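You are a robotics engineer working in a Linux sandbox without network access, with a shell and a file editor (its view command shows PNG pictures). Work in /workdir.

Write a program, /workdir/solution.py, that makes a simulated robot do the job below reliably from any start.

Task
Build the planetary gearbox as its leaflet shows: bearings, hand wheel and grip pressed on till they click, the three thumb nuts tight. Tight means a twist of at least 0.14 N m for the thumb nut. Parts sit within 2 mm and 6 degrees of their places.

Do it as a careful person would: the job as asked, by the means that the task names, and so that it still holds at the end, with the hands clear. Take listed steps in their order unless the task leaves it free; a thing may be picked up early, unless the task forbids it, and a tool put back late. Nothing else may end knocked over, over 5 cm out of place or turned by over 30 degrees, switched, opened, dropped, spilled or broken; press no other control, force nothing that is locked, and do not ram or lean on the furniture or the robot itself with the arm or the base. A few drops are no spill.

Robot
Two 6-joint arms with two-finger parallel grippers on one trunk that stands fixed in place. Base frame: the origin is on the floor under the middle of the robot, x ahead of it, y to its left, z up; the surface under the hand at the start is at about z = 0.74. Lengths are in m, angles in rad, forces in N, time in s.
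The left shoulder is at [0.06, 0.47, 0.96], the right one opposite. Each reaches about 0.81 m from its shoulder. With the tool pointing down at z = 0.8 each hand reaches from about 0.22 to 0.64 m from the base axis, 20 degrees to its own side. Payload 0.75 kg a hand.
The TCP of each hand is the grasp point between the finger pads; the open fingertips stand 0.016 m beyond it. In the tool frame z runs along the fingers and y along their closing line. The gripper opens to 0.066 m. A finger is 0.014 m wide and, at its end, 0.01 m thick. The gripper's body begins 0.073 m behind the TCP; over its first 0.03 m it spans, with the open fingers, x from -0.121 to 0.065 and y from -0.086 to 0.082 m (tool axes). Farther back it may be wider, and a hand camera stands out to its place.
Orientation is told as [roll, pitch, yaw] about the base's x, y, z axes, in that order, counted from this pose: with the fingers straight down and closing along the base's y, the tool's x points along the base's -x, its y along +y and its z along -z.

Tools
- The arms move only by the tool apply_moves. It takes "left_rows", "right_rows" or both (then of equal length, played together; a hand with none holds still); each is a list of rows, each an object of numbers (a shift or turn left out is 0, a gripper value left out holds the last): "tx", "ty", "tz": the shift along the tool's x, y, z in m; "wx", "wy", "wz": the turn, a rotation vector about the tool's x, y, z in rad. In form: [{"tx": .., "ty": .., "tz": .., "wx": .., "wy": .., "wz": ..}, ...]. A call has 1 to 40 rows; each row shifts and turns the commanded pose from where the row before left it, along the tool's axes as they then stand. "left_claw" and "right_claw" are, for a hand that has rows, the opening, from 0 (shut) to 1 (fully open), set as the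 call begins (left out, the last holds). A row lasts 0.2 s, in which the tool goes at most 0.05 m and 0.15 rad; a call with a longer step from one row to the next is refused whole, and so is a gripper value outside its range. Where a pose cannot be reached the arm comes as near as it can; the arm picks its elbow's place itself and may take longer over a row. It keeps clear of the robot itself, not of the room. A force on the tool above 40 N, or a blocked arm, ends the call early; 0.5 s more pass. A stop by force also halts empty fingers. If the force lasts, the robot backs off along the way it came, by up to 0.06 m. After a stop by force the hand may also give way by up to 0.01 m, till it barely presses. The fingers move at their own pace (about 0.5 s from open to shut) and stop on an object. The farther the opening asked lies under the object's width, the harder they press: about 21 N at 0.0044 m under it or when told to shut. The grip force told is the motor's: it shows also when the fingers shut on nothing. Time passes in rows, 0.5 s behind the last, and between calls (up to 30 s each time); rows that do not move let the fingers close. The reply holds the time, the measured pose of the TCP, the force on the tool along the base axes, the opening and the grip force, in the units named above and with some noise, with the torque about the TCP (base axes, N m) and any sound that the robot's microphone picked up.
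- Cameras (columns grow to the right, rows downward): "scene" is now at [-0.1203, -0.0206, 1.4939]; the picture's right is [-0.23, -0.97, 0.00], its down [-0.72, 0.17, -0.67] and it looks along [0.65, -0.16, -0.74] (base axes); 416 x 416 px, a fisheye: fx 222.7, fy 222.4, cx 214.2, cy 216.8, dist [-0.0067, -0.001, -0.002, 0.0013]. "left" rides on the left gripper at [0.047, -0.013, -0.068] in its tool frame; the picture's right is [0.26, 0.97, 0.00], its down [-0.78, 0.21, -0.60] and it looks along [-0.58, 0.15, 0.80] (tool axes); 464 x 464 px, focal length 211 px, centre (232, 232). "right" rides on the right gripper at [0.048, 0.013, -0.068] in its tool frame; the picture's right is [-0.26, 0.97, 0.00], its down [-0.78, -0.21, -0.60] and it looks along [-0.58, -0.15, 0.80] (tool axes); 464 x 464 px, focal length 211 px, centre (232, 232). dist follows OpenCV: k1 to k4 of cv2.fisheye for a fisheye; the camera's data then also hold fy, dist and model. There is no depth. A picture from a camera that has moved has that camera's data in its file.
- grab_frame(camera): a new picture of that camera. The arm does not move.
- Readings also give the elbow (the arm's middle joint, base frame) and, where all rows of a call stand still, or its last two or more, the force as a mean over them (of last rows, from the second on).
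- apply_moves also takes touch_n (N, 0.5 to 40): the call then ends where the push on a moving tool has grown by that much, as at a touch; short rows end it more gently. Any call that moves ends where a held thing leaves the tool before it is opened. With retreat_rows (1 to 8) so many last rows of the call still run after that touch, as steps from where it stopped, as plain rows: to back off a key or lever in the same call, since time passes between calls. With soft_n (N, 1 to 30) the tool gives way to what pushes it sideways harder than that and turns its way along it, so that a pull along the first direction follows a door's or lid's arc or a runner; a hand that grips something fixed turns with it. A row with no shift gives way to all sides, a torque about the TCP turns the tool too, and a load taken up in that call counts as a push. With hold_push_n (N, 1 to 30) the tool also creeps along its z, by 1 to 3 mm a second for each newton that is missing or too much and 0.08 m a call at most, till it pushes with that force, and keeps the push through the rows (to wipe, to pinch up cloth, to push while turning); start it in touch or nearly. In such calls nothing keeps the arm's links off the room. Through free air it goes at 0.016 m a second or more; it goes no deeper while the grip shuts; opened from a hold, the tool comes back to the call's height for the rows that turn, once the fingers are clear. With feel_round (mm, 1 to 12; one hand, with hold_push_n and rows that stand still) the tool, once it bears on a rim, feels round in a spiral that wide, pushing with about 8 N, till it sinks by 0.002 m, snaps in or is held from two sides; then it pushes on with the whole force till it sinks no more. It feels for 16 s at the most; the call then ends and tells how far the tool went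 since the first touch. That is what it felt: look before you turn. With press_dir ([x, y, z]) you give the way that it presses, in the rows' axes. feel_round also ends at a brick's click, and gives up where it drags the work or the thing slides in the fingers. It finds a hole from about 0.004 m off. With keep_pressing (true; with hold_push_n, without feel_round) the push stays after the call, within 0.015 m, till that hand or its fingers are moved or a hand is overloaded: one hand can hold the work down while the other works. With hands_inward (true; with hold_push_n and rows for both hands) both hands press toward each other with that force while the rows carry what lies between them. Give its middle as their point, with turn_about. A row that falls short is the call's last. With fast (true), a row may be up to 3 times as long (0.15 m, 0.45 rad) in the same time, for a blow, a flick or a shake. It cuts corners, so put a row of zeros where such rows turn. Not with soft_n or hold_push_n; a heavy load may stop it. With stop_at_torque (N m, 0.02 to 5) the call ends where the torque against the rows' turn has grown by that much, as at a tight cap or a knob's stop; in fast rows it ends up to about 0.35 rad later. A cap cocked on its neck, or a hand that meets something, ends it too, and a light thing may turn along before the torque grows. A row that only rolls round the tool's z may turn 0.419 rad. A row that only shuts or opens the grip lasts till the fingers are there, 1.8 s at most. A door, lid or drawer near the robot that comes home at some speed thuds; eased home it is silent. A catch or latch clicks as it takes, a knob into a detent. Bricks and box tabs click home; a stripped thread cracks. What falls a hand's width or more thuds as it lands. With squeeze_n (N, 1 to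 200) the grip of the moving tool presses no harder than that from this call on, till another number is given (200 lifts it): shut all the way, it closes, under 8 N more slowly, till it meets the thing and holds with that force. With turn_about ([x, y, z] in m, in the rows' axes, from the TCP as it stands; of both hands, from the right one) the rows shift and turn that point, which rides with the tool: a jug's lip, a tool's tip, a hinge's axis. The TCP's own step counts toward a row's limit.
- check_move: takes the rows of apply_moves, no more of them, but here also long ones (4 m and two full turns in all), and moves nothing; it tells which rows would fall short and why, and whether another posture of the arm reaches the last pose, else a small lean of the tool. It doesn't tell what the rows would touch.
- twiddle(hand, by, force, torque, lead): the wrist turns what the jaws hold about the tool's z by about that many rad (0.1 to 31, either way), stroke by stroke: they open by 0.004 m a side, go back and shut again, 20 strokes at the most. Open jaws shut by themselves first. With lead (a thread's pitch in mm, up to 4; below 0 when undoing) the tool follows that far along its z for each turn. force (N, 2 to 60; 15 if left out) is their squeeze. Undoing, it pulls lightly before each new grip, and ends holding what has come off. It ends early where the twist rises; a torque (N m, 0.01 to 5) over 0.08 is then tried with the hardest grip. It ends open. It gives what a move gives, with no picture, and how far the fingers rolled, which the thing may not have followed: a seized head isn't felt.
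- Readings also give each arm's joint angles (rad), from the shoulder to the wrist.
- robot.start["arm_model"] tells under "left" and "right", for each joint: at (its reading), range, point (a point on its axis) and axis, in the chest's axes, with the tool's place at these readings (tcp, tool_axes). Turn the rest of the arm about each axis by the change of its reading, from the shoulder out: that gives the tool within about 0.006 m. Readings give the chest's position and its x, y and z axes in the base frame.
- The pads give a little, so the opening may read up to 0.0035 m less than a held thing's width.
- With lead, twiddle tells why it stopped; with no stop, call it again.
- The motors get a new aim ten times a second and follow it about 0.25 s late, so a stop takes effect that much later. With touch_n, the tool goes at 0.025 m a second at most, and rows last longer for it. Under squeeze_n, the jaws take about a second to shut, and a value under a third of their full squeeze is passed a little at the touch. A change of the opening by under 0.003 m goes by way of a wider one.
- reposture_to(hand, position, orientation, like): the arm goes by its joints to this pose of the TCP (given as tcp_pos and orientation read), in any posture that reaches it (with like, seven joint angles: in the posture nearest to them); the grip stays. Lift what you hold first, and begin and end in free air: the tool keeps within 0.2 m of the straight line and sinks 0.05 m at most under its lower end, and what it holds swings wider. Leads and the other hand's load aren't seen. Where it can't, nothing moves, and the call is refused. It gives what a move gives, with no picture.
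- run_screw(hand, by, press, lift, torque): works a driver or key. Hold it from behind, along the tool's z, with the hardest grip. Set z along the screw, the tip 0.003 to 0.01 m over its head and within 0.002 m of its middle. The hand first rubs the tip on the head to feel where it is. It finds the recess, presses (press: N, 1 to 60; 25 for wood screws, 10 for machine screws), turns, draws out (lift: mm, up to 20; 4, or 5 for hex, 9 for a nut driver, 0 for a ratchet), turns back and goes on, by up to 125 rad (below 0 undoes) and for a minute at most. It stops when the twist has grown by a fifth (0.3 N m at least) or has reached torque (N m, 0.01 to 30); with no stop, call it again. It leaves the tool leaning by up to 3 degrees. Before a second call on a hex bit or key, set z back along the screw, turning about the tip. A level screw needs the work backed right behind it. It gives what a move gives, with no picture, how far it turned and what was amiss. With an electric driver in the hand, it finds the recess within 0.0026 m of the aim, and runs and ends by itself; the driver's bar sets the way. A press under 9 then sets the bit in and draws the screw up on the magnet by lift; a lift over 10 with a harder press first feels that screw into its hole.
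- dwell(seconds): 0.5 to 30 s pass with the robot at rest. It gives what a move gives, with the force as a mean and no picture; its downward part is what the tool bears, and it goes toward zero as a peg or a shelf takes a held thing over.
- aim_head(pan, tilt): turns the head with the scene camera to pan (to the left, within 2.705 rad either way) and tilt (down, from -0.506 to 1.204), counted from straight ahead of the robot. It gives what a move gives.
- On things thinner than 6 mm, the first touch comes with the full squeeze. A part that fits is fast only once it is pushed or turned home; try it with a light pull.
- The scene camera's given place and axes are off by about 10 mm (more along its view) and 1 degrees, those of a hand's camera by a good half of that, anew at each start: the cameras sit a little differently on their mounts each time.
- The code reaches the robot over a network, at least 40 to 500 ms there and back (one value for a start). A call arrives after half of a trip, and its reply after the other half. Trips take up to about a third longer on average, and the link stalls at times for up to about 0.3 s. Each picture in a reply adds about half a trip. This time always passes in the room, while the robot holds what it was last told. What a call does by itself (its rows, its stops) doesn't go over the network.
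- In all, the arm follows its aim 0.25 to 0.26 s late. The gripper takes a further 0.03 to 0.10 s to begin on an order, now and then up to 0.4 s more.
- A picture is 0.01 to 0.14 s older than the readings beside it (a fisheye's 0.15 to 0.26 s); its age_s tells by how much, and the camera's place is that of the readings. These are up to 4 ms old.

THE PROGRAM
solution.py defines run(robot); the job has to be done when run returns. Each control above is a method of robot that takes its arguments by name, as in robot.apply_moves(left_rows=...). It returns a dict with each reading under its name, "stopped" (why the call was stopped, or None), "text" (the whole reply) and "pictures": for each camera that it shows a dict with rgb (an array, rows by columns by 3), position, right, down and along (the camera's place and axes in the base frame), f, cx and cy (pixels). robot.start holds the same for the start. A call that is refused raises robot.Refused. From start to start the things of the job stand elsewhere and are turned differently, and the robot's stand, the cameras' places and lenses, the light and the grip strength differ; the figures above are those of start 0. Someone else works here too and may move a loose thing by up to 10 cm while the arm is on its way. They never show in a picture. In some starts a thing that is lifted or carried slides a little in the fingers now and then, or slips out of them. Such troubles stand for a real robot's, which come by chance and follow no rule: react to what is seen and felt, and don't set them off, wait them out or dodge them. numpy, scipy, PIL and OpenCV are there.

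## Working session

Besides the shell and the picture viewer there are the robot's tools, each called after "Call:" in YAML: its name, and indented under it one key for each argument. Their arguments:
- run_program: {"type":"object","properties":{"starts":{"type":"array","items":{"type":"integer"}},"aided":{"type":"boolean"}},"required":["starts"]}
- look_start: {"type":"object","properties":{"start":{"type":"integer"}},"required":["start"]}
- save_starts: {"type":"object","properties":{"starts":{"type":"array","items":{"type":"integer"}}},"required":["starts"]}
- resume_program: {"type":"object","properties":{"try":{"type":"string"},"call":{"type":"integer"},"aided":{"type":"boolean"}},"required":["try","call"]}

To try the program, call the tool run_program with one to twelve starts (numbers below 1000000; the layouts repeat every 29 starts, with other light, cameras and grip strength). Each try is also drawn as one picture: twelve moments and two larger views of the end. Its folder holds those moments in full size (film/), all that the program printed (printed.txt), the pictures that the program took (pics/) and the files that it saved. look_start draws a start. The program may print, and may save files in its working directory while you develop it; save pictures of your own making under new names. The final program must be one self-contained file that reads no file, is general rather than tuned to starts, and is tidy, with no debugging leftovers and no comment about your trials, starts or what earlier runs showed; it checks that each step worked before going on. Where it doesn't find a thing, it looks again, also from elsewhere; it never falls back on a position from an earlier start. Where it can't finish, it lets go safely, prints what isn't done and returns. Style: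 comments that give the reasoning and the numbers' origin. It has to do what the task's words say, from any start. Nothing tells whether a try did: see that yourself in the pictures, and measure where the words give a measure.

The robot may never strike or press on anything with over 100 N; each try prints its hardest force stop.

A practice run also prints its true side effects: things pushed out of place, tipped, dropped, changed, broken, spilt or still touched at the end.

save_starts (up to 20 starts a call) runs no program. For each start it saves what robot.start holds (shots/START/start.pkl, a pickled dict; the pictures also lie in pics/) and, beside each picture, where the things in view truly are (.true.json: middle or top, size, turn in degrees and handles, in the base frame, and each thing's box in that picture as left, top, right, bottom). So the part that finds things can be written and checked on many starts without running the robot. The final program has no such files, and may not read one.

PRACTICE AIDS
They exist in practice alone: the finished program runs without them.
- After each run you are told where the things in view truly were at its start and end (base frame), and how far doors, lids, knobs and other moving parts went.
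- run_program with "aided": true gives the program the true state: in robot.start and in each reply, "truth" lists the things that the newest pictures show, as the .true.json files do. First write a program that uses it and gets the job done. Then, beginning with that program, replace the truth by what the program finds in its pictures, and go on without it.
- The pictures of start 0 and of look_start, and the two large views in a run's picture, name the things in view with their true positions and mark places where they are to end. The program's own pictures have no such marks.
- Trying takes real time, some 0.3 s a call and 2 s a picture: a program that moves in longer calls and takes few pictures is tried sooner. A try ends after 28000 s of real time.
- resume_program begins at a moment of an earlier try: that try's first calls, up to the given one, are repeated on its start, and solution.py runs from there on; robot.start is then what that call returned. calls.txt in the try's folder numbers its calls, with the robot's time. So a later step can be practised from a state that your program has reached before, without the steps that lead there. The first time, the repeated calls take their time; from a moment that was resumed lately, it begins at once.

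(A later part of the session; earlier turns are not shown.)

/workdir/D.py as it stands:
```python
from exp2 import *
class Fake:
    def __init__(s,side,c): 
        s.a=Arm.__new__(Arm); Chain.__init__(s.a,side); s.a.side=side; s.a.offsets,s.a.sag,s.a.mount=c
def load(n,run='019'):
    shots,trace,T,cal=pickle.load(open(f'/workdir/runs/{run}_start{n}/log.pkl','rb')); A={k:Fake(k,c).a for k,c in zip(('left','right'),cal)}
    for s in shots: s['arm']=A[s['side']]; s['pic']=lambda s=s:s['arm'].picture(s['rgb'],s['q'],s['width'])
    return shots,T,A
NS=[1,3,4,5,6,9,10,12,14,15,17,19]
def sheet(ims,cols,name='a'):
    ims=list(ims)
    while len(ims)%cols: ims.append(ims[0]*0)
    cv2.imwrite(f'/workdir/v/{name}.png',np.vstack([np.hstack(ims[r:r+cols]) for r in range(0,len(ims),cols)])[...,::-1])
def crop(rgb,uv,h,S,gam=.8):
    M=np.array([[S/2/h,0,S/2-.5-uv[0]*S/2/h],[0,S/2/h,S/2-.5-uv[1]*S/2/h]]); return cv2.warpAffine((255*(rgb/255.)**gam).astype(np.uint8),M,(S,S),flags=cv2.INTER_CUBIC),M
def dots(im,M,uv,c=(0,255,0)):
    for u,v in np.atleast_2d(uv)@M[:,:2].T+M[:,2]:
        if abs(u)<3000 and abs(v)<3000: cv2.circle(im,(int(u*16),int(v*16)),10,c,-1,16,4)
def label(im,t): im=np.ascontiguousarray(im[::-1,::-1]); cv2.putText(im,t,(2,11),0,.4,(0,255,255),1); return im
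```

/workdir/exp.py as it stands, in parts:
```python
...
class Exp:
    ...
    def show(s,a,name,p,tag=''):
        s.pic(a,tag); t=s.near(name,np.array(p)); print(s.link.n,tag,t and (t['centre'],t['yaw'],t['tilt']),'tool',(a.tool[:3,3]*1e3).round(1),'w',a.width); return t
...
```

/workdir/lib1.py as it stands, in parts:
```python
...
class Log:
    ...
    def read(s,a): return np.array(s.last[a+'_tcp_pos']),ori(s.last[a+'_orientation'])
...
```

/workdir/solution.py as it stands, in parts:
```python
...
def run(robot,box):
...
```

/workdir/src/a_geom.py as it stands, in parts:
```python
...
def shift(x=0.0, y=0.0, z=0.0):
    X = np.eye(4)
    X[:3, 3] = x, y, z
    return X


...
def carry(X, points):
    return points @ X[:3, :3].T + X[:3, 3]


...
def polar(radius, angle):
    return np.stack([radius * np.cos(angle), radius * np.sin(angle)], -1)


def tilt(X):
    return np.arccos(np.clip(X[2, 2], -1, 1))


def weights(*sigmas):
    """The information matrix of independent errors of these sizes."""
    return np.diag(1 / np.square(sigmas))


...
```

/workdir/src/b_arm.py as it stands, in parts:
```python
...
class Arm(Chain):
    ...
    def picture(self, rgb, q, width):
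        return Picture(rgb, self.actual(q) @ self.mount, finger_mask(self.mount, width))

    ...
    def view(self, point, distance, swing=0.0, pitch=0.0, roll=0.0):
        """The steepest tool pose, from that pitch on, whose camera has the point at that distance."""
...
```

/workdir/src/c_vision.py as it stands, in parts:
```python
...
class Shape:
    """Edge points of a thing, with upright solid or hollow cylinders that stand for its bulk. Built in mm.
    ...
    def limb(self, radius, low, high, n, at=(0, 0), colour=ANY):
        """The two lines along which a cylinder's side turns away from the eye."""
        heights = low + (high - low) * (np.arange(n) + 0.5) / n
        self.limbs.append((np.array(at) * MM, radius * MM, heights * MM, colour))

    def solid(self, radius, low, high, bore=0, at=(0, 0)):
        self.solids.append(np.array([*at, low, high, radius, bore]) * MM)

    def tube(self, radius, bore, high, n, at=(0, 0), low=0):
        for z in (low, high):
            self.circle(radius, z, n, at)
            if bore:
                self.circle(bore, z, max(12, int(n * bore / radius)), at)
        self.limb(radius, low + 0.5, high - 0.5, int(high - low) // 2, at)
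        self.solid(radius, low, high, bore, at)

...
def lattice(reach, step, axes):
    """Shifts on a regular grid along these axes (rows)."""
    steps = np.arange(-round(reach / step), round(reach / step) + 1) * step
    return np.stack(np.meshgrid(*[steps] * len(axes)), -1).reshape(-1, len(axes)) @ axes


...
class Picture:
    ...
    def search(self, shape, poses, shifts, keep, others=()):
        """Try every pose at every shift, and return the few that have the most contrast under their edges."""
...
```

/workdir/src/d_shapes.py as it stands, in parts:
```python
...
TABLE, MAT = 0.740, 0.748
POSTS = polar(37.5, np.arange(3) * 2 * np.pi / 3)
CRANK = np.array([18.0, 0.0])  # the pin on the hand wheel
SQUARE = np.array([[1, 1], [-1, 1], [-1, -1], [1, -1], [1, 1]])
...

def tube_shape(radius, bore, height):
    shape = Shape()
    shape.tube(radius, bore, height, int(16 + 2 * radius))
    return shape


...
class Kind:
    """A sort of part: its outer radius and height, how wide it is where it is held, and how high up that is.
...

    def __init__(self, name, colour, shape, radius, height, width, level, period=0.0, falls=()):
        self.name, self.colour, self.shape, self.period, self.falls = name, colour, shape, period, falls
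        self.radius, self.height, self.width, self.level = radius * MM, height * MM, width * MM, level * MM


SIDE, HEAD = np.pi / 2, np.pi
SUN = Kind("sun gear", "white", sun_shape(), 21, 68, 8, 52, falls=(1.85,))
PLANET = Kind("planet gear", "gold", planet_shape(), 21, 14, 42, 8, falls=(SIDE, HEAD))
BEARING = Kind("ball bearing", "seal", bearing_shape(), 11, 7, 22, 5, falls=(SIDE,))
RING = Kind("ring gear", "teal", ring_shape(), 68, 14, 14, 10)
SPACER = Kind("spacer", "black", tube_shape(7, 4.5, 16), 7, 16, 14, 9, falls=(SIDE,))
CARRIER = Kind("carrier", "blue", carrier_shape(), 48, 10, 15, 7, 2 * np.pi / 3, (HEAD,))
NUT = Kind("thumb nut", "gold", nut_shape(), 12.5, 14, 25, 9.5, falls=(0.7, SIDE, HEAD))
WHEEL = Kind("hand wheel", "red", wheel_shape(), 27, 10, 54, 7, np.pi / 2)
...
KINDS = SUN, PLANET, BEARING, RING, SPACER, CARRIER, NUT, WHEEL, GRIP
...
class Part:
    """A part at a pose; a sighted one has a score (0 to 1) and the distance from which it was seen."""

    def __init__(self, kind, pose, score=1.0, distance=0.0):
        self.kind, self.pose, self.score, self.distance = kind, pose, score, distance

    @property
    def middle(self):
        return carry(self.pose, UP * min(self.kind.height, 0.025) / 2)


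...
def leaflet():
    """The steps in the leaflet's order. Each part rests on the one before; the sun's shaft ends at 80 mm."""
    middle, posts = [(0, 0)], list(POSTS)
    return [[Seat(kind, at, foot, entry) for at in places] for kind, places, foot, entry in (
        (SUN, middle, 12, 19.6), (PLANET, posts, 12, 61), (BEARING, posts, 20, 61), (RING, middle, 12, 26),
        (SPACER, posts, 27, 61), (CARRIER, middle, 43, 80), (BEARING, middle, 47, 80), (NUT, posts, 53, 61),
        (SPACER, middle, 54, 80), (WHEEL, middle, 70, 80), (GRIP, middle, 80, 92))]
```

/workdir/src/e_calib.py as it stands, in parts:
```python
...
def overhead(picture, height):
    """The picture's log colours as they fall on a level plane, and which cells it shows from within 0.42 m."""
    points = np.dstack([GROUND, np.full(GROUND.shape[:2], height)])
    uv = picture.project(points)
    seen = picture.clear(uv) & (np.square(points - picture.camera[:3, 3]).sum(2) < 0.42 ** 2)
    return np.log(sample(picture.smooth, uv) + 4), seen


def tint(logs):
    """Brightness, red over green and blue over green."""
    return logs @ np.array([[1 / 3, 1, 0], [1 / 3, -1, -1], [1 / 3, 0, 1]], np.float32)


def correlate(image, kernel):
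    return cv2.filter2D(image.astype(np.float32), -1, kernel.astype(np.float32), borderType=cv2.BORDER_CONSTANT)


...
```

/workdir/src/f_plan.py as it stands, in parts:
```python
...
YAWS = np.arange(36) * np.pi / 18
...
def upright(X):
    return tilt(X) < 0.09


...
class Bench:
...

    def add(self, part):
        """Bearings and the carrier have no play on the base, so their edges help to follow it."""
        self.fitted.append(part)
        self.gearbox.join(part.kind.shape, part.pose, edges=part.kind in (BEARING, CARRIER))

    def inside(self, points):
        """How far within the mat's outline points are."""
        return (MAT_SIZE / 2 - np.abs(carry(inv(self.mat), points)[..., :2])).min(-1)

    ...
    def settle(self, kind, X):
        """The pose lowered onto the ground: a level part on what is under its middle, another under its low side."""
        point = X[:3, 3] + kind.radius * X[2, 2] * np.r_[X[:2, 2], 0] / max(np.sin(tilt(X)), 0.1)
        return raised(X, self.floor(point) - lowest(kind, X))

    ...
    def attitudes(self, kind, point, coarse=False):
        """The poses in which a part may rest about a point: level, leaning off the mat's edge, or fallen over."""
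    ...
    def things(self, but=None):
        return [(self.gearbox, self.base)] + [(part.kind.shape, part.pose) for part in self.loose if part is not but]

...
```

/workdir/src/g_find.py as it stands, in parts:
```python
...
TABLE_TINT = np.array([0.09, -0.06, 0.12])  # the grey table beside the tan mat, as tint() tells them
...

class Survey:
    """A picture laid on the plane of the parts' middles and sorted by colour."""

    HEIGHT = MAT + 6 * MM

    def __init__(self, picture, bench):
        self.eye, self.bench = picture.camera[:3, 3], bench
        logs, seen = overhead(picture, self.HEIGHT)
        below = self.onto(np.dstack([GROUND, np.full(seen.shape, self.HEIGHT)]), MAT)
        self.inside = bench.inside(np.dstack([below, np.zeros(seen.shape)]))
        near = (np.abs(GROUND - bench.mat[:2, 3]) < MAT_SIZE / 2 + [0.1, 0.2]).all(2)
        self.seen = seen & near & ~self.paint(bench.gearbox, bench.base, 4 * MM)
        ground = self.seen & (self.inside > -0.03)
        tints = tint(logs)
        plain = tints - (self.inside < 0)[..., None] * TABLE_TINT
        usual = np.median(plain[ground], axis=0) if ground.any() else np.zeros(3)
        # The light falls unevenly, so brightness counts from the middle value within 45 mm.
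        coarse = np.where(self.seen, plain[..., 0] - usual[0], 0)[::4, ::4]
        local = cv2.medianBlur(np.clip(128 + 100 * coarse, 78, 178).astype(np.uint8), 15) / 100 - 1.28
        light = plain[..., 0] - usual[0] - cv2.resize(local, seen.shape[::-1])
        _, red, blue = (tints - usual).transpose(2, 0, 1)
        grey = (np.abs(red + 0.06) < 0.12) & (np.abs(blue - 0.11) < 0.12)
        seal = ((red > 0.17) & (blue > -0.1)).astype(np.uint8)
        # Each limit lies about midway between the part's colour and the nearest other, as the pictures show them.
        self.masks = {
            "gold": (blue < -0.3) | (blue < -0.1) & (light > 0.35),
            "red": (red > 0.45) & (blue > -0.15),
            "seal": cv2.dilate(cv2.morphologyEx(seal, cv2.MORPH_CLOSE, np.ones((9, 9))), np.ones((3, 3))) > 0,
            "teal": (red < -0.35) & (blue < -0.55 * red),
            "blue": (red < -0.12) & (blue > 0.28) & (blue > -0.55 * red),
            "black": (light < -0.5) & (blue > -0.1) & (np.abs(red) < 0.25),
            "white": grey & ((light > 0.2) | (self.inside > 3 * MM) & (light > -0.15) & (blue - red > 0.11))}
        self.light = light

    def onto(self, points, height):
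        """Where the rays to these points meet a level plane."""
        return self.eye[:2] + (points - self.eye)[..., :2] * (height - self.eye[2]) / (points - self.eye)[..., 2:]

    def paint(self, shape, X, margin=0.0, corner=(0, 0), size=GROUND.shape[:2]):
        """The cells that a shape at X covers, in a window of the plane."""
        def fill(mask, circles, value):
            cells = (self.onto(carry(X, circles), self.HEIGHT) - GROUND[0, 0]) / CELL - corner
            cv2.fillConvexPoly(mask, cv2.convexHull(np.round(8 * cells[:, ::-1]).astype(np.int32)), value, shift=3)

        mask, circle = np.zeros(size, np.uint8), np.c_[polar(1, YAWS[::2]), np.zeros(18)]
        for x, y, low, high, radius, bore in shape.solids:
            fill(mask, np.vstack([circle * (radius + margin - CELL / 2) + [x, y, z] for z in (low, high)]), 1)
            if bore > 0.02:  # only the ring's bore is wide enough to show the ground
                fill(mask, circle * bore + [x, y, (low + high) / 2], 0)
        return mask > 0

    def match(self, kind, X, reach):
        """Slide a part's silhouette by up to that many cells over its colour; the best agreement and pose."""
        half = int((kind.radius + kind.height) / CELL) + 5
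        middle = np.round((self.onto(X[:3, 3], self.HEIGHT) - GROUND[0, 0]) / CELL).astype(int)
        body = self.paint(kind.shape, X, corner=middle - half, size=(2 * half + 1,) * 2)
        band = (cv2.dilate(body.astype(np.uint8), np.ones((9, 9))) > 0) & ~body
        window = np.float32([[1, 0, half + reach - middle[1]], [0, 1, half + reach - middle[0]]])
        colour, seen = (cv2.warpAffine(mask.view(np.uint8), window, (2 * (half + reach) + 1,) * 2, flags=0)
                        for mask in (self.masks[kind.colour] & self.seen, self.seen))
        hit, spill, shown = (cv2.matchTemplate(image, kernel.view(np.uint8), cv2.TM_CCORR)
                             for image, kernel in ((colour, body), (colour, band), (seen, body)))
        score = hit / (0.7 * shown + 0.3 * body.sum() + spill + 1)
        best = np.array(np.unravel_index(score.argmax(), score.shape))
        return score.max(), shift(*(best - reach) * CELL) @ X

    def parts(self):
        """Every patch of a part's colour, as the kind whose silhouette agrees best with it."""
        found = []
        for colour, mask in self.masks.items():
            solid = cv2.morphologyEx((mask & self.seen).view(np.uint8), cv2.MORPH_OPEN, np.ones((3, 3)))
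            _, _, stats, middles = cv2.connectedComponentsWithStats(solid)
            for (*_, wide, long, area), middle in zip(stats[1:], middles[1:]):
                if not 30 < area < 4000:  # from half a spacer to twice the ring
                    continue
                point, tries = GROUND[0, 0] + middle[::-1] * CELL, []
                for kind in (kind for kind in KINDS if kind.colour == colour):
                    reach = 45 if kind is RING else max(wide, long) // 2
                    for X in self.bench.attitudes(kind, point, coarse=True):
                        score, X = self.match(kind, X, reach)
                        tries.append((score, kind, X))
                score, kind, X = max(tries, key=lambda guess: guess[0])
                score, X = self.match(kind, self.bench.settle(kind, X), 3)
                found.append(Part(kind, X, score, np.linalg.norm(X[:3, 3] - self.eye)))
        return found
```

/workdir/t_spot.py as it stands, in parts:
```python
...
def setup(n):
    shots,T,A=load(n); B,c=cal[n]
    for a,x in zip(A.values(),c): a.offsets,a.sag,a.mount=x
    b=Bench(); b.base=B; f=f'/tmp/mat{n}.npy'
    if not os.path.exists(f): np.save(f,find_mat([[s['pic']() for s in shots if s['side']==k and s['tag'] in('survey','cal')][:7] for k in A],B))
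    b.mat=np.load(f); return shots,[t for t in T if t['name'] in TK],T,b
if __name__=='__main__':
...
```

View /workdir/v/a.png

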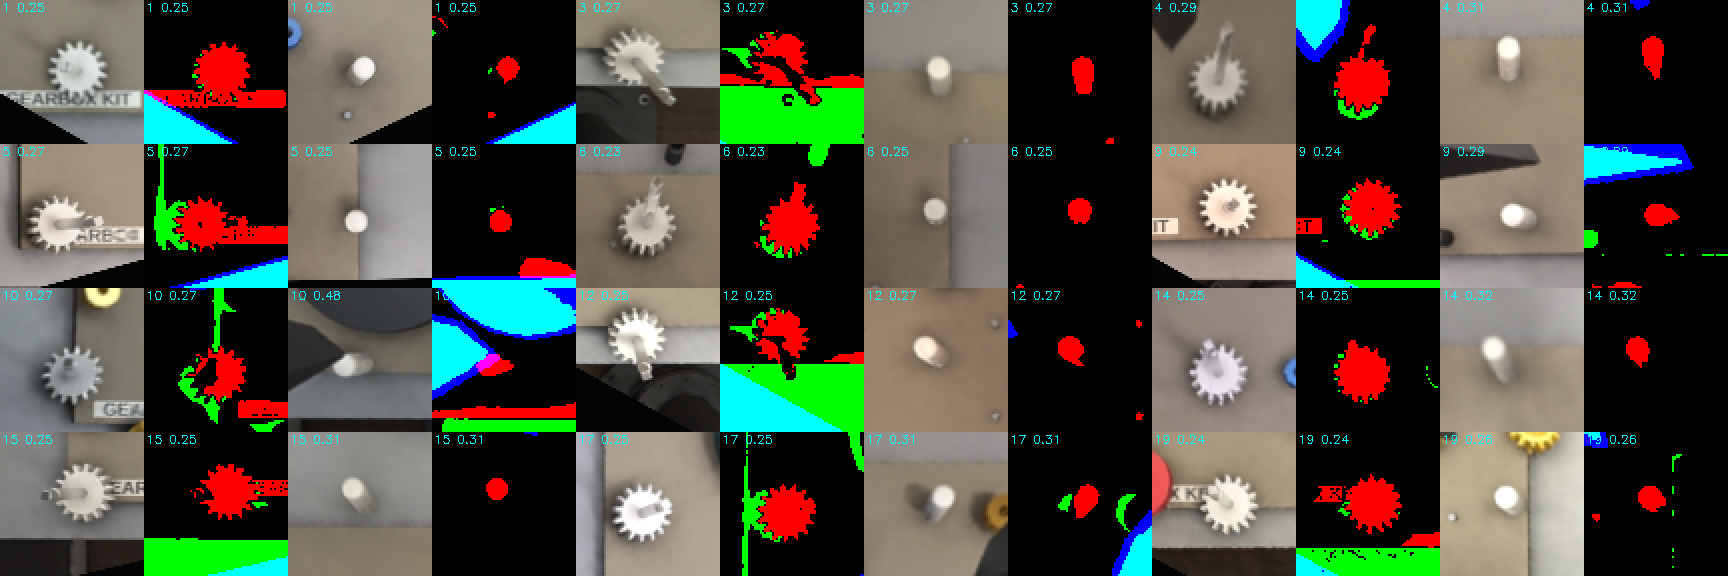

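```bash
cd /workdir && python3 - <<'EOF'
import re
s=open('src/g_find.py').read()
a=s.index('class Survey:')
s=s[:a]+'''class Survey:
    """A picture laid on the plane of the parts' middles and sorted by colour."""

    HEIGHT = MAT + 6 * MM

    def __init__(self, picture, bench):
        self.eye, self.bench = picture.camera[:3, 3], bench
        logs, seen = overhead(picture, self.HEIGHT)
        below = self.onto(np.dstack([GROUND, np.full(seen.shape, self.HEIGHT)]), MAT)
        self.inside = bench.inside(np.dstack([below, np.zeros(seen.shape)]))
        self.seen = seen & ~self.paint(bench.gearbox, bench.base, 4 * MM)
        ground = self.seen & (self.inside > -0.03)
        tints = tint(logs)
        plain = tints - (self.inside < 0)[..., None] * TABLE_TINT
        usual = np.median(plain[ground][::5], axis=0) if ground.any() else np.zeros(3)
        # The light falls unevenly, so brightness counts from the middle value within 45 mm.
        coarse = np.where(self.seen & (self.inside > -0.03), plain[..., 0] - usual[0], 0)
        coarse = np.where(self.seen & (np.abs(plain[..., 0] - usual[0]) < 0.6), plain[..., 0] - usual[0], coarse)[::4, ::4]
        local = cv2.medianBlur(np.clip(128 + 100 * coarse, 78, 178).astype(np.uint8), 15) / 100 - 1.28
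        light = plain[..., 0] - usual[0] - cv2.resize(local, seen.shape[::-1])
        _, red, blue = (tints - usual).transpose(2, 0, 1)
        grey = (np.abs(red + 0.06) < 0.12) & (np.abs(blue - 0.11) < 0.12)
        seal = ((red > 0.17) & (blue > -0.1)).astype(np.uint8)
        # Each limit lies about midway between the part's colour and the nearest other, as the pictures show them.
        masks = {
            "gold": (blue < -0.3) | (blue < -0.1) & (light > 0.35),
            "red": (red > 0.45) & (blue > -0.15),
            "seal": cv2.dilate(cv2.morphologyEx(seal, cv2.MORPH_CLOSE, np.ones((9, 9))), np.ones((3, 3))) > 0,
            "teal": (red < -0.35) & (blue < -0.55 * red),
            "blue": (red < -0.12) & (blue > 0.28) & (blue > -0.55 * red),
            "black": (light < -0.55) & (blue > -0.1) & (np.abs(red) < 0.25),
            "white": grey & ((light > 0.2) | (self.inside > 3 * MM) & (light > -0.15) & (blue - red > 0.11))}
        self.masks = {colour: mask & self.seen for colour, mask in masks.items()}

    def onto(self, points, height):
        """Where the rays to these points meet a level plane."""
        return self.eye[:2] + (points - self.eye)[..., :2] * (height - self.eye[2]) / (points - self.eye)[..., 2:]

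    def paint(self, shape, X, margin=0.0, corner=(0, 0), size=GROUND.shape[:2]):
        """The cells that a shape at X covers, in a window of the plane."""
        def fill(circles, value):
            cells = (self.onto(carry(X, circles), self.HEIGHT) - GROUND[0, 0]) / CELL - corner
            cv2.fillConvexPoly(mask, cv2.convexHull(np.round(8 * cells[:, ::-1]).astype(np.int32)), value, shift=3)

        mask, circle = np.zeros(size, np.uint8), np.c_[polar(1, YAWS[::2]), np.zeros(18)]
        for x, y, low, high, radius, bore in shape.solids:
            fill(np.vstack([circle * (radius + margin - CELL / 2) + [x, y, z] for z in (low, high)]), 1)
            if shape is RING.shape:  # only the ring's bore is wide enough to show the ground
                fill(circle * bore + [x, y, (low + high) / 2], 0)
        return mask > 0

    def match(self, kind, X, reach):
        """Slide a part's silhouette by up to that many cells over its colour. Returns the best agreement (0 to 1),
        the pose there, and the share of the silhouette that the picture shows."""
        half = int((kind.radius + kind.height) / CELL) + 5
        middle = np.round((self.onto(X[:3, 3], self.HEIGHT) - GROUND[0, 0]) / CELL).astype(int)
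        body = self.paint(kind.shape, X, corner=middle - half, size=(2 * half + 1,) * 2)
        band = (cv2.dilate(body.view(np.uint8), np.ones((9, 9))) > 0) & ~body
        window = np.float32([[1, 0, half + reach - middle[1]], [0, 1, half + reach - middle[0]]])
        colour, seen = (cv2.warpAffine(mask.view(np.uint8), window, (2 * (half + reach) + 1,) * 2, flags=0)
                        for mask in (self.masks[kind.colour], self.seen))
        hit, spill, shown, around = (cv2.matchTemplate(image, kernel.view(np.uint8), cv2.TM_CCORR)
                                     for image in (colour, seen) for kernel in (body, band))[::1] if 0 else (
            cv2.matchTemplate(image, kernel.view(np.uint8), cv2.TM_CCORR)
            for image in (colour, seen) for kernel in (body, band))
        unseen = body.sum() - shown + band.sum() - around
        score = hit / (shown + spill + 0.3 * unseen + 1)
        best = np.unravel_index(score.argmax(), score.shape)
        return score[best], shift(*(np.array(best) - reach) * CELL) @ X, shown[best] / (body.sum() + 1)

    def patches(self, kind):
        """The middles of the few patches of a kind's colour that are most nearly of its size."""
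        out = np.hypot(*np.mgrid[-27:28, -27:28]) * 2 * CELL - max(kind.radius, 0.008)
        disc, band = out < 0, (out > 3 * MM) & (out < 12 * MM)
        mask = cv2.blur(self.masks[kind.colour].astype(np.float32), (3, 3))[::2, ::2]
        score = correlate(mask, disc / disc.sum() - 1.5 * band / band.sum()) * self.bench.region[::2, ::2]
        for _ in range(kind.count + 2):
            point = GROUND[::2, ::2][np.unravel_index(score.argmax(), score.shape)]
            if score.max() < (0.1 if kind.radius > 0.04 else 0.25):  # ring and carrier fill a third of their disc
                break
            score[np.square(GROUND[::2, ::2] - point).sum(2) < (kind.radius + 8 * MM) ** 2] = 0
            yield point

    def parts(self, kinds=KINDS):
        """The parts that the picture seems to show."""
        found = []
        for kind in kinds:
            for point in self.patches(kind):
                tries = [self.match(kind, X, 4 + int(kind.radius / 0.005))
                         for X in self.bench.attitudes(kind, point, coarse=True)]
                score, X, _ = max(tries, key=lambda guess: guess[0] - 0.05 * (tilt(guess[1]) > 1))
                score, X, _ = self.match(kind, self.bench.settle(kind, X), 3)
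                found.append(Part(kind, X, score))
        return found


def locate(picture, part, bench):
    """Fit a part that lies within 8 mm of where it was thought to be, however it rests."""
    kind, others = part.kind, bench.things(part)
    poses = bench.attitudes(kind, part.middle)
    fits = []
    for group in ([X for X in poses if tilt(X) < 0.09], [X for X in poses if 0.09 <= tilt(X) < 3], [X for X in poses if tilt(X) >= 3]):
        for X in picture.search(kind.shape, group, lattice(9 * MM, 1.5 * MM, LEVEL), 3, others) if group else ():
            X = bench.settle(kind, X)
            loose = 0.01 if upright(X) else 0.08
            fit = picture.fit(kind.shape, X, weights(loose, loose, 0.1, 3 * MM, 3 * MM, 1.5 * MM), (4, 3, 2, 2), others)
            fits.append(fit)
    return max(fits, key=lambda fit: fit.share - 0.06 * (tilt(fit.pose) > 0.09) - 0.06 * (tilt(fit.pose) > 2.6))
'''
s=s.replace('''        hit, spill, shown, around = (cv2.matchTemplate(image, kernel.view(np.uint8), cv2.TM_CCORR)
                                     for image in (colour, seen) for kernel in (body, band))[::1] if 0 else (
            cv2.matchTemplate(image, kernel.view(np.uint8), cv2.TM_CCORR)
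            for image in (colour, seen) for kernel in (body, band))
''','''        hit, spill, shown, around = (cv2.matchTemplate(image, kernel.view(np.uint8), cv2.TM_CCORR)
                                     for image in (colour, seen) for kernel in (body, band))
''')
s=s.replace('''        coarse = np.where(self.seen & (self.inside > -0.03), plain[..., 0] - usual[0], 0)
        coarse = np.where(self.seen & (np.abs(plain[..., 0] - usual[0]) < 0.6), plain[..., 0] - usual[0], coarse)[::4, ::4]
''','''        coarse = np.where(self.seen & bench.region, plain[..., 0] - usual[0], 0)[::4, ::4]
''')
open('src/g_find.py','w').write(s)

s=open('src/d_shapes.py').read()
s=s.replace("def __init__(self, name, colour, shape, radius, height, width, level, period=0.0, falls=()):\n        self.name, self.colour, self.shape, self.period, self.falls = name, colour, shape, period, falls",
"def __init__(self, name, count, colour, shape, radius, height, width, level, period=0.0, falls=()):\n        self.name, self.count, self.colour, self.shape = name, count, colour, shape\n        self.period, self.falls = period, falls")
for n,c in(("sun gear",1),("planet gear",3),("ball bearing",4),("ring gear",1),("spacer",4),("carrier",1),("thumb nut",3),("hand wheel",1),("grip",1)):
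    s=s.replace('Kind("%s", '%n,'Kind("%s", %d, '%(n,c))
s=s.replace('''def tube_shape(radius, bore, height):
    shape = Shape()
    shape.tube(radius, bore, height, int(16 + 2 * radius))
    return shape
''','''def spacer_shape():
    """Whatever lies beside the black spacer is brighter than it."""
    shape = Shape()
    shape.limb(7, 0.5, 15.5, 10, colour=BRIGHT)
    for z in (0, 16):
        shape.circle(7, z, 30)
        shape.circle(4.5, z, 18)
    shape.solid(7, 0, 16, 4.5)
    return shape
''').replace('tube_shape(7, 4.5, 16)','spacer_shape()')
s=s.replace('''    """A part at a pose; a sighted one has a score (0 to 1) and the distance from which it was seen."""

    def __init__(self, kind, pose, score=1.0, distance=0.0):
        self.kind, self.pose, self.score, self.distance = kind, pose, score, distance
''','''    """A part at a pose; the score (0 to 1) tells how well the pictures agree with it."""

    def __init__(self, kind, pose, score=1.0):
        self.kind, self.pose, self.score = kind, pose, score
''')
open('src/d_shapes.py','w').write(s)
s=open('src/f_plan.py').read()
s=s.replace('''    def add(self, part):''','''    def lay_out(self, mat):
        """Parts may lie on the mat or beside it, between the table's front edge and the leaflet."""
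        x, y, _ = carry(inv(mat), np.dstack([GROUND, np.zeros(GROUND.shape[:2])])).transpose(2, 0, 1)
        self.mat, self.region = mat, (x > -0.2) & (x < 0.25) & (np.abs(y) < 0.53) & (GROUND[..., 1] > -0.48)

    def add(self, part):''')
open('src/f_plan.py','w').write(s)
s=open('t_spot.py').read()
s=s.replace("b.mat=np.load(f)","b.lay_out(np.load(f))")
open('t_spot.py','w').write(s)
EOF
OMP_NUM_THREADS=1 python3 t_spot.py 1 3 4 5 6 9 > /tmp/o1 & OMP_NUM_THREADS=1 python3 t_spot.py 10 12 14 15 17 19 >/tmp/o2; wait; cat /tmp/o1 /tmp/o2 | tr -d "'" | cut -c1-900
```

```text
1 mat [ 0. -1.] 0.2 t 0.1 27.1
   weak []
   false [(planet , 0.54, [0.29, 0.35], thumb n), (ball be, 0.53, [0.24, 0.46], ), (ball be, 0.5, [0.41, 0.23], hand wh), (grip, 0.58, [0.29, 0.25], ), (grip, 0.65, [0.29, 0.32], thumb n), (grip, 0.66, [0.29, 0.32], ), (sun gea, 0.62, [0.71, 0.13], ), (sun gea, 0.63, [0.7, 0.04], ), (grip, 0.57, [0.69, 0.22], ), (grip, 0.54, [0.7, 0.03], ), (grip, 0.68, [0.29, 0.24], ), (grip, 0.52, [0.32, 0.27], sun gea), (sun gea, 0.62, [0.27, -0.49], ), (ball be, 0.54, [0.24, -0.17], ), (ball be, 0.51, [0.24, -0.14], ), (spacer, 0.54, [0.24, -0.37], ), (thumb n, 0.56, [0.38, -0.35], planet ), (thumb n, 0.59, [0.46, -0.35], planet ), (thumb n, 0.55, [0.28, -0.16], planet ), (thumb n, 0.56, [0.3, -0.17], planet ), (thumb n, 0.58, [0.44, -0.37], planet ), (grip, 0.59, [0.6, -0.42], ), (grip, 0.57, [0.6, -0.42], ), (sun gea, 0.6, [0.69, -0.43], ), (thumb n, 0.51, [0.45, -0.36], planet ), (grip, 0.59, [0.4
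3 mat [-3. -4.] -0.5 t 0.1 29.1
   weak [(sun gea, [0.264, 0.121], 20, (0.47, 9)), (spacer, [0.478, -0.156], 0, (0.51, 8)), (spacer, [0.263, -0.292], 90, (0.57, 4))]
   false [(ball be, 0.59, [0.24, 0.49], ), (ball be, 0.58, [0.42, 0.22], hand wh), (spacer, 0.55, [0.58, 0.36], ), (grip, 0.66, [0.29, 0.34], ), (grip, 0.56, [0.29, 0.28], ), (grip, 0.56, [0.29, 0.28], ), (spacer, 0.54, [0.59, 0.31], ), (spacer, 0.5, [0.58, 0.31], ), (spacer, 0.54, [0.59, 0.31], ), (grip, 0.6, [0.46, 0.33], ), (grip, 0.57, [0.46, 0.33], ), (sun gea, 0.62, [0.67, 0.12], ), (sun gea, 0.64, [0.7, 0.05], ), (ball be, 0.52, [0.43, 0.18], hand wh), (ball be, 0.5, [0.44, 0.21], hand wh), (grip, 0.58, [0.67, 0.13], ), (grip, 0.53, [0.68, 0.11], ), (planet , 0.51, [0.42, 0.33], thumb n), (planet , 0.52, [0.37, 0.32], thumb n), (planet , 0.53, [0.33, 0.19], thumb n), (grip, 0.62, [0.29, 0.24], ), (grip, 0.68, [0.28, 0.11], sun gea), (grip, 0.5, [0.29, 0.3], ), (ball be, 0.59, [0.24, -0.19], ), (thumb n, 0.66, [0.55, -0.35], planet ), (thumb n, 0.62, [0.55, -0.36], planet ), (thumb
4 mat [4. 3.] 0.6 t 0.0 26.8
   weak [(planet , [0.638, -0.227], 0, (0.9, 12)), (three-a, [0.632, 0.074], 0, (0.89, 15))]
   false [(planet , 0.51, [0.35, 0.28], thumb n), (planet , 0.53, [0.34, 0.4], thumb n), (ball be, 0.56, [0.44, 0.3], hand wh), (ball be, 0.56, [0.44, 0.3], hand wh), (ball be, 0.5, [0.29, 0.32], ), (ball be, 0.51, [0.29, 0.34], ), (ball be, 0.52, [0.29, 0.49], ), (spacer, 0.52, [0.3, 0.23], ), (spacer, 0.52, [0.3, 0.23], ), (grip, 0.67, [0.34, 0.37], thumb n), (grip, 0.59, [0.34, 0.31], ), (grip, 0.62, [0.34, 0.34], ), (ball be, 0.54, [0.47, 0.32], hand wh), (ball be, 0.55, [0.47, 0.3], hand wh), (ball be, 0.51, [0.46, 0.33], hand wh), (ball be, 0.51, [0.45, 0.29], hand wh), (grip, 0.54, [0.45, 0.2], sun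 gea), (planet , 0.53, [0.42, 0.37], thumb n), (planet , 0.53, [0.35, 0.27], thumb n), (planet , 0.56, [0.35, 0.41], thumb n), (ball be, 0.53, [0.29, 0.34], ), (ball be, 0.55, [0.29, 0.17], ), (grip, 0.66, [0.34, 0.37], ), (grip, 0.58, [0.34, 0.3], thumb n), (grip, 0.61, [0.34, 0.33], ),
5 mat [-3.  2.] 0.2 t 0.0 22.6
   weak [(hand wh, [0.585, 0.095], 0, (0.51, 4))]
   false [(ball be, 0.5, [0.23, 0.48], ), (spacer, 0.56, [0.3, 0.35], sun gea), (spacer, 0.57, [0.3, 0.36], sun gea), (grip, 0.65, [0.29, 0.25], ), (grip, 0.62, [0.29, 0.28], ), (grip, 0.56, [0.29, 0.28], ), (spacer, 0.55, [0.54, 0.34], ), (spacer, 0.51, [0.52, 0.34], ), (ball be, 0.55, [0.58, 0.12], hand wh), (ball be, 0.54, [0.61, 0.1], hand wh), (thumb n, 0.56, [0.5, 0.07], planet ), (thumb n, 0.57, [0.48, 0.06], planet ), (grip, 0.57, [0.69, 0.05], ), (grip, 0.56, [0.69, 0.21], ), (grip, 0.51, [0.69, 0.11], ), (planet , 0.51, [0.38, 0.34], thumb n), (ball be, 0.56, [0.24, 0.24], ), (ball be, 0.54, [0.56, 0.09], hand wh), (ball be, 0.53, [0.57, 0.1], hand wh), (spacer, 0.52, [0.24, 0.24], ), (spacer, 0.51, [0.24, 0.03], ), (thumb n, 0.6, [0.5, 0.08], planet ), (thumb n, 0.57, [0.49, 0.06], planet ), (grip, 0.58, [0.29, 0.24], ), (grip, 0.61, [0.26, 0.12], ), (grip, 0.63, [0.29, 0.24],
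6 mat [ 3. -1.] 0.2 t 0.1 27.5
   weak [(sun gea, [0.555, -0.196], 0, None)]
   false [(planet , 0.52, [0.35, 0.29], thumb n), (planet , 0.53, [0.32, 0.36], thumb n), (ball be, 0.53, [0.24, 0.46], ), (grip, 0.62, [0.29, 0.33], ), (grip, 0.51, [0.29, 0.3], ), (grip, 0.53, [0.29, 0.32], ), (spacer, 0.58, [0.57, 0.28], ), (spacer, 0.55, [0.59, 0.27], ), (sun gea, 0.56, [0.71, 0.01], ), (planet , 0.53, [0.52, 0.1], thumb n), (grip, 0.56, [0.69, 0.04], ), (planet , 0.55, [0.35, 0.27], thumb n), (ball be, 0.56, [0.25, 0.24], ), (spacer, 0.52, [0.24, -0.08], ), (spacer, 0.52, [0.25, -0.01], ), (thumb n, 0.63, [0.28, -0.07], planet ), (thumb n, 0.6, [0.27, -0.06], planet ), (grip, 0.61, [0.29, 0.24], ), (grip, 0.57, [0.29, 0.32], ), (grip, 0.57, [0.3, 0.3], ), (sun gea, 0.62, [0.29, -0.49], ), (ball be, 0.55, [0.24, -0.17], ), (spacer, 0.5, [0.25, -0.21], planet ), (spacer, 0.51, [0.25, -0.24], ), (spacer, 0.51, [0.25, -0.24], ), (thumb n, 0.55, [0.36, -0.35], planet ), 
9 mat [ 3. -5.] -0.4 t 0.0 27.1
   weak []
   false [(ball be, 0.58, [0.25, 0.48], ), (spacer, 0.5, [0.25, 0.49], ), (spacer, 0.5, [0.25, 0.49], ), (grip, 0.57, [0.3, 0.34], thumb n), (grip, 0.56, [0.3, 0.26], ), (grip, 0.56, [0.3, 0.26], ), (planet , 0.57, [0.56, 0.09], thumb n), (planet , 0.53, [0.38, 0.32], thumb n), (ball be, 0.57, [0.24, -0.07], ), (thumb n, 0.7, [0.28, -0.04], planet ), (grip, 0.53, [0.3, 0.25], ), (grip, 0.55, [0.3, 0.27], ), (grip, 0.52, [0.3, 0.28], ), (sun gea, 0.62, [0.28, -0.49], ), (thumb n, 0.59, [0.49, -0.25], planet ), (thumb n, 0.61, [0.5, -0.26], planet ), (grip, 0.55, [0.42, -0.22], ball be), (grip, 0.51, [0.26, -0.46], ), (sun gea, 0.58, [0.68, -0.28], ), (sun gea, 0.59, [0.43, -0.48], ), (ball be, 0.59, [0.7, -0.2], ), (spacer, 0.61, [0.68, -0.21], ), (grip, 0.58, [0.42, -0.36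], ), (grip, 0.52, [0.43, -0.45], ), (sun gea, 0.58, [0.43, 0.12], ), (sun gea, 0.6, [0.69, -0.19], ), (sun gea, 0.7, 
10 mat [-4.  3.] 0.2 t 0.1 28.4
   weak [(sun gea, [0.327, 0.361], 23, (0.5, 10)), (three-a, [0.548, -0.027], 0, (0.9, 13)), (spacer, [0.26, -0.106], 0, (0.53, 6)), (crank g, [0.294, 0.015], 0, (0.47, 8))]
   false [(planet , 0.52, [0.38, 0.33], thumb n), (spacer, 0.55, [0.28, 0.31], thumb n), (grip, 0.63, [0.29, 0.25], ), (grip, 0.64, [0.29, 0.32], ), (grip, 0.65, [0.32, 0.34], sun gea), (sun gea, 0.56, [0.69, 0.05], ), (sun gea, 0.61, [0.7, 0.13], ), (ball be, 0.56, [0.7, 0.17], ), (ball be, 0.53, [0.52, 0.09], hand wh), (ball be, 0.52, [0.51, 0.05], hand wh), (ball be, 0.58, [0.71, 0.15], ), (grip, 0.61, [0.69, 0.13], ), (grip, 0.58, [0.69, 0.02], ), (planet , 0.51, [0.38, 0.33], thumb n), (ball be, 0.57, [0.24, 0.25], ), (grip, 0.68, [0.26, 0.07], ), (grip, 0.66, [0.3, 0.24], ), (grip, 0.56, [0.3, 0.32], ), (ball be, 0.52, [0.24, -0.14], ), (spacer, 0.51, [0.23, -0.37], ), (thumb n, 0.64, [0.52, -0.25], planet ), (thumb n, 0.56, [0.26, -0.23], planet ), (thumb n, 0.65, [0.53, -0.26], planet ), (thumb n, 0.58, [0.28, -0.21], planet ), (grip, 0.55, [0.6, -0.42], ), (thumb n, 0.54, [0.52,
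12 mat [3. 3.] 0.2 t 0.1 31.8
   weak [(sun gea, [0.263, 0.189], 19, (0.62, 14)), (spacer, [0.627, 0.058], 0, (0.81, 23)), (spacer, [0.638, 0.079], 0, None)]
   false [(ball be, 0.54, [0.24, 0.49], ), (ball be, 0.51, [0.25, 0.48], ), (grip, 0.66, [0.29, 0.39], ), (grip, 0.67, [0.29, 0.31], ), (grip, 0.6, [0.29, 0.34], ), (grip, 0.59, [0.63, 0.22], ), (grip, 0.61, [0.63, 0.22], ), (sun gea, 0.64, [0.69, 0.05], ), (sun gea, 0.6, [0.7, 0.16], ), (planet , 0.53, [0.51, 0.2], thumb n), (grip, 0.61, [0.51, -0.07], ), (grip, 0.51, [0.68, 0.14], ), (planet , 0.51, [0.42, 0.19], thumb n), (planet , 0.52, [0.35, 0.22], thumb n), (ball be, 0.53, [0.35, 0.38], hand wh), (ball be, 0.53, [0.33, 0.35], hand wh), (ball be, 0.53, [0.25, 0.22], ), (grip, 0.58, [0.3, 0.29], ), (grip, 0.66, [0.27, -0.03], ), (grip, 0.67, [0.27, -0.03], ), (sun gea, 0.62, [0.28, -0.47], ), (ball be, 0.71, [0.25, -0.31], ), (ball be, 0.52, [0.24, -0.12], ), (ball be, 0.54, [0.24, -0.18], ), (spacer, 0.54, [0.25, -0.38], ), (thumb n, 0.61, [0.28, -0.14], planet ), (thumb n, 0.59, [
14 mat [-5.  5.] 0.2 t 0.2 22.6
   weak [(three-a, [0.589, 0.155], 0, (0.9, 12)), (crank g, [0.629, -0.037], 0, (0.52, 11))]
   false [(ball be, 0.59, [0.29, 0.36], ), (spacer, 0.52, [0.32, 0.41], thumb n), (grip, 0.6, [0.33, 0.4], thumb n), (grip, 0.6, [0.33, 0.48], ), (grip, 0.56, [0.33, 0.43], ), (spacer, 0.58, [0.56, 0.27], sun gea), (grip, 0.62, [0.55, 0.25], sun gea), (grip, 0.62, [0.56, 0.25], sun gea), (sun gea, 0.56, [0.75, 0.09], ), (thumb n, 0.57, [0.6, 0.07], planet ), (thumb n, 0.58, [0.59, 0.08], planet ), (grip, 0.51, [0.73, 0.04], ), (grip, 0.51, [0.73, 0.04], ), (grip, 0.55, [0.74, 0.17], ), (planet , 0.51, [0.31, 0.29], thumb n), (ball be, 0.5, [0.29, 0.31], ), (ball be, 0.52, [0.29, 0.19], ), (grip, 0.61, [0.34, 0.39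], thumb n), (grip, 0.61, [0.34, 0.4], thumb n), (ball be, 0.59, [0.29, -0.18], ), (ball be, 0.54, [0.29, -0.07], ), (ball be, 0.52, [0.29, -0.21], ), (spacer, 0.51, [0.29, -0.07], ), (thumb n, 0.6, [0.46, -0.26], planet ), (thumb n, 0.5, [0.46, -0.26], planet ), (sun gea, 0.56, 
15 mat [ 6. -3.] 0.2 t 0.1 20.4
   weak [(thumb n, [0.27, 0.37], 10, (0.57, 6)), (crank g, [0.62, 0.314], 0, (0.49, 7))]
   false [(ball be, 0.51, [0.25, 0.51], ), (ball be, 0.53, [0.25, 0.48], ), (spacer, 0.5, [0.25, 0.5], ), (spacer, 0.5, [0.25, 0.51], ), (grip, 0.56, [0.3, 0.44], ), (grip, 0.61, [0.3, 0.44], ), (grip, 0.52, [0.3, 0.5], ), (sun gea, 0.56, [0.71, 0.12], ), (thumb n, 0.59, [0.51, -0.01], planet ), (thumb n, 0.58, [0.51, 0.0], planet ), (grip, 0.52, [0.71, 0.2], ), (thumb n, 0.57, [0.29, -0.01], planet ), (thumb n, 0.62, [0.51, -0.01], planet ), (thumb n, 0.6, [0.52, -0.01], planet ), (ball be, 0.51, [0.24, -0.16], ), (ball be, 0.54, [0.24, -0.18], ), (sun gea, 0.72, [0.69, -0.1], ), (sun gea, 0.64, [0.71, -0.3], ), (spacer, 0.66, [0.7, -0.04], ), (thumb n, 0.65, [0.61, -0.0], planet ), (thumb n, 0.65, [0.6, 0.01], planet ), (thumb n, 0.56, [0.51, -0.01], planet ), (thumb n, 0.56, [0.52, -0.0], planet ), (grip, 0.52, [0.68, -0.33], ), (grip, 0.57, [0.68, -0.09], ), (ball be, 0.5, [0.25, 0.0
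17 mat [-2. -0.] 0.2 t 0.1 27.2
   weak []
   false [(planet , 0.52, [0.33, 0.26], thumb n), (ball be, 0.7, [0.29, 0.31], ), (ball be, 0.51, [0.29, 0.49], ), (ball be, 0.53, [0.28, 0.34], ), (spacer, 0.51, [0.5, 0.4], sun gea), (grip, 0.76, [0.34, 0.37], ), (grip, 0.76, [0.34, 0.37], ), (grip, 0.64, [0.52, 0.38], sun gea), (spacer, 0.59, [0.51, 0.4], sun gea), (grip, 0.53, [0.5, 0.37], sun gea), (grip, 0.53, [0.75, 0.04], ), (planet , 0.51, [0.46, 0.21], thumb n), (ball be, 0.53, [0.29, 0.33], ), (grip, 0.77, [0.34, 0.37], ), (grip, 0.57, [0.31, 0.02], ), (sun gea, 0.67, [0.32, -0.47], ), (sun gea, 0.54, [0.44, -0.48], ), (ball be, 0.6, [0.29, -0.26], ), (ball be, 0.52, [0.29, -0.11], ), (spacer, 0.51, [0.29, -0.11], ), (thumb n, 0.57, [0.33, -0.19], planet ), (thumb n, 0.58, [0.33, -0.21], planet ), (thumb n, 0.67, [0.59, -0.27], planet ), (thumb n, 0.64, [0.6, -0.28], planet ), (grip, 0.64, [0.31, -0.11], ), (grip, 0.61, [0.34,
19 mat [ 1. -0.] 0.2 t 0.0 25.3
   weak [(thumb n, [0.403, 0.217], 0, (0.34, 3)), (thumb n, [0.321, 0.047], 11, None)]
   false [(ball be, 0.5, [0.29, 0.49], ), (spacer, 0.64, [0.32, 0.29], sun gea), (spacer, 0.56, [0.29, 0.23], ), (spacer, 0.53, [0.29, 0.24], ), (grip, 0.5, [0.34, 0.39], ), (grip, 0.58, [0.41, 0.21], thumb n), (grip, 0.6, [0.51, 0.39], thumb n), (planet , 0.55, [0.5, 0.39], thumb n), (grip, 0.51, [0.43, -0.05], ), (grip, 0.56, [0.68, -0.03], ), (grip, 0.54, [0.69, -0.03], ), (ball be, 0.59, [0.29, 0.17], ), (grip, 0.51, [0.32, 0.04], thumb n), (sun gea, 0.61, [0.48, -0.47], ), (ball be, 0.55, [0.29, -0.32], ), (ball be, 0.52, [0.29, -0.12], ), (ball be, 0.56, [0.29, -0.34], ), (ball be, 0.52, [0.29, -0.31], ), (thumb n, 0.5, [0.58, -0.22], planet ), (thumb n, 0.58, [0.4, -0.33], planet ), (thumb n, 0.65, [0.59, -0.31], planet ),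 (thumb n, 0.63, [0.59, -0.29], planet ), (grip, 0.6, [0.33, -0.48], ), (sun gea, 0.5, [0.44, -0.47], ), (thumb n, 0.57, [0.59, -0.3], planet ), (thumb n, 0.58, 
```

```bash
cd /workdir && cat > t_p.py <<'EOF'
from t_spot import *
import cProfile,pstats
shots,P,T,b=setup(3); pics=[s['pic']() for s in shots if s['tag']=='survey'][2:6]
cProfile.run('[Survey(p,b).parts() for p in pics]','/tmp/prof'); pstats.Stats('/tmp/prof').sort_stats('tottime').print_stats(12)
EOF
OMP_NUM_THREADS=1 python3 t_p.py | cut -c1-150 | tail -20; python3 -c "
import cv2;print(cv2.getNumThreads())"; env | grep -i thread
```

```text
         317146 function calls in 13.057 seconds

   Ordered by: internal time
   List reduced from 137 to 12 due to restriction <12>

   ncalls  tottime  percall  cumtime  percall filename:lineno(function)
     3700   10.424    0.003   10.424    0.003 {matchTemplate}
       36    0.755    0.021    0.755    0.021 {filter2D}
     5884    0.265    0.000    0.265    0.000 {method 'reduce' of 'numpy.ufunc' objects}
      925    0.156    0.000   11.150    0.012 <string>:1195(match)
        4    0.122    0.030    0.575    0.144 <string>:1150(__init__)
      106    0.121    0.001    1.019    0.010 <string>:1212(patches)
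     4042    0.101    0.000    0.101    0.000 <string>:1178(onto)
     5966    0.099    0.000    0.099    0.000 <string>:35(carry)
        4    0.079    0.020    0.244    0.061 <string>:830(overhead)
      929    0.067    0.000    0.343    0.000 <string>:1182(paint)
     1850    0.048    0.000    0.048    0.000 {warpAffine}


2
```

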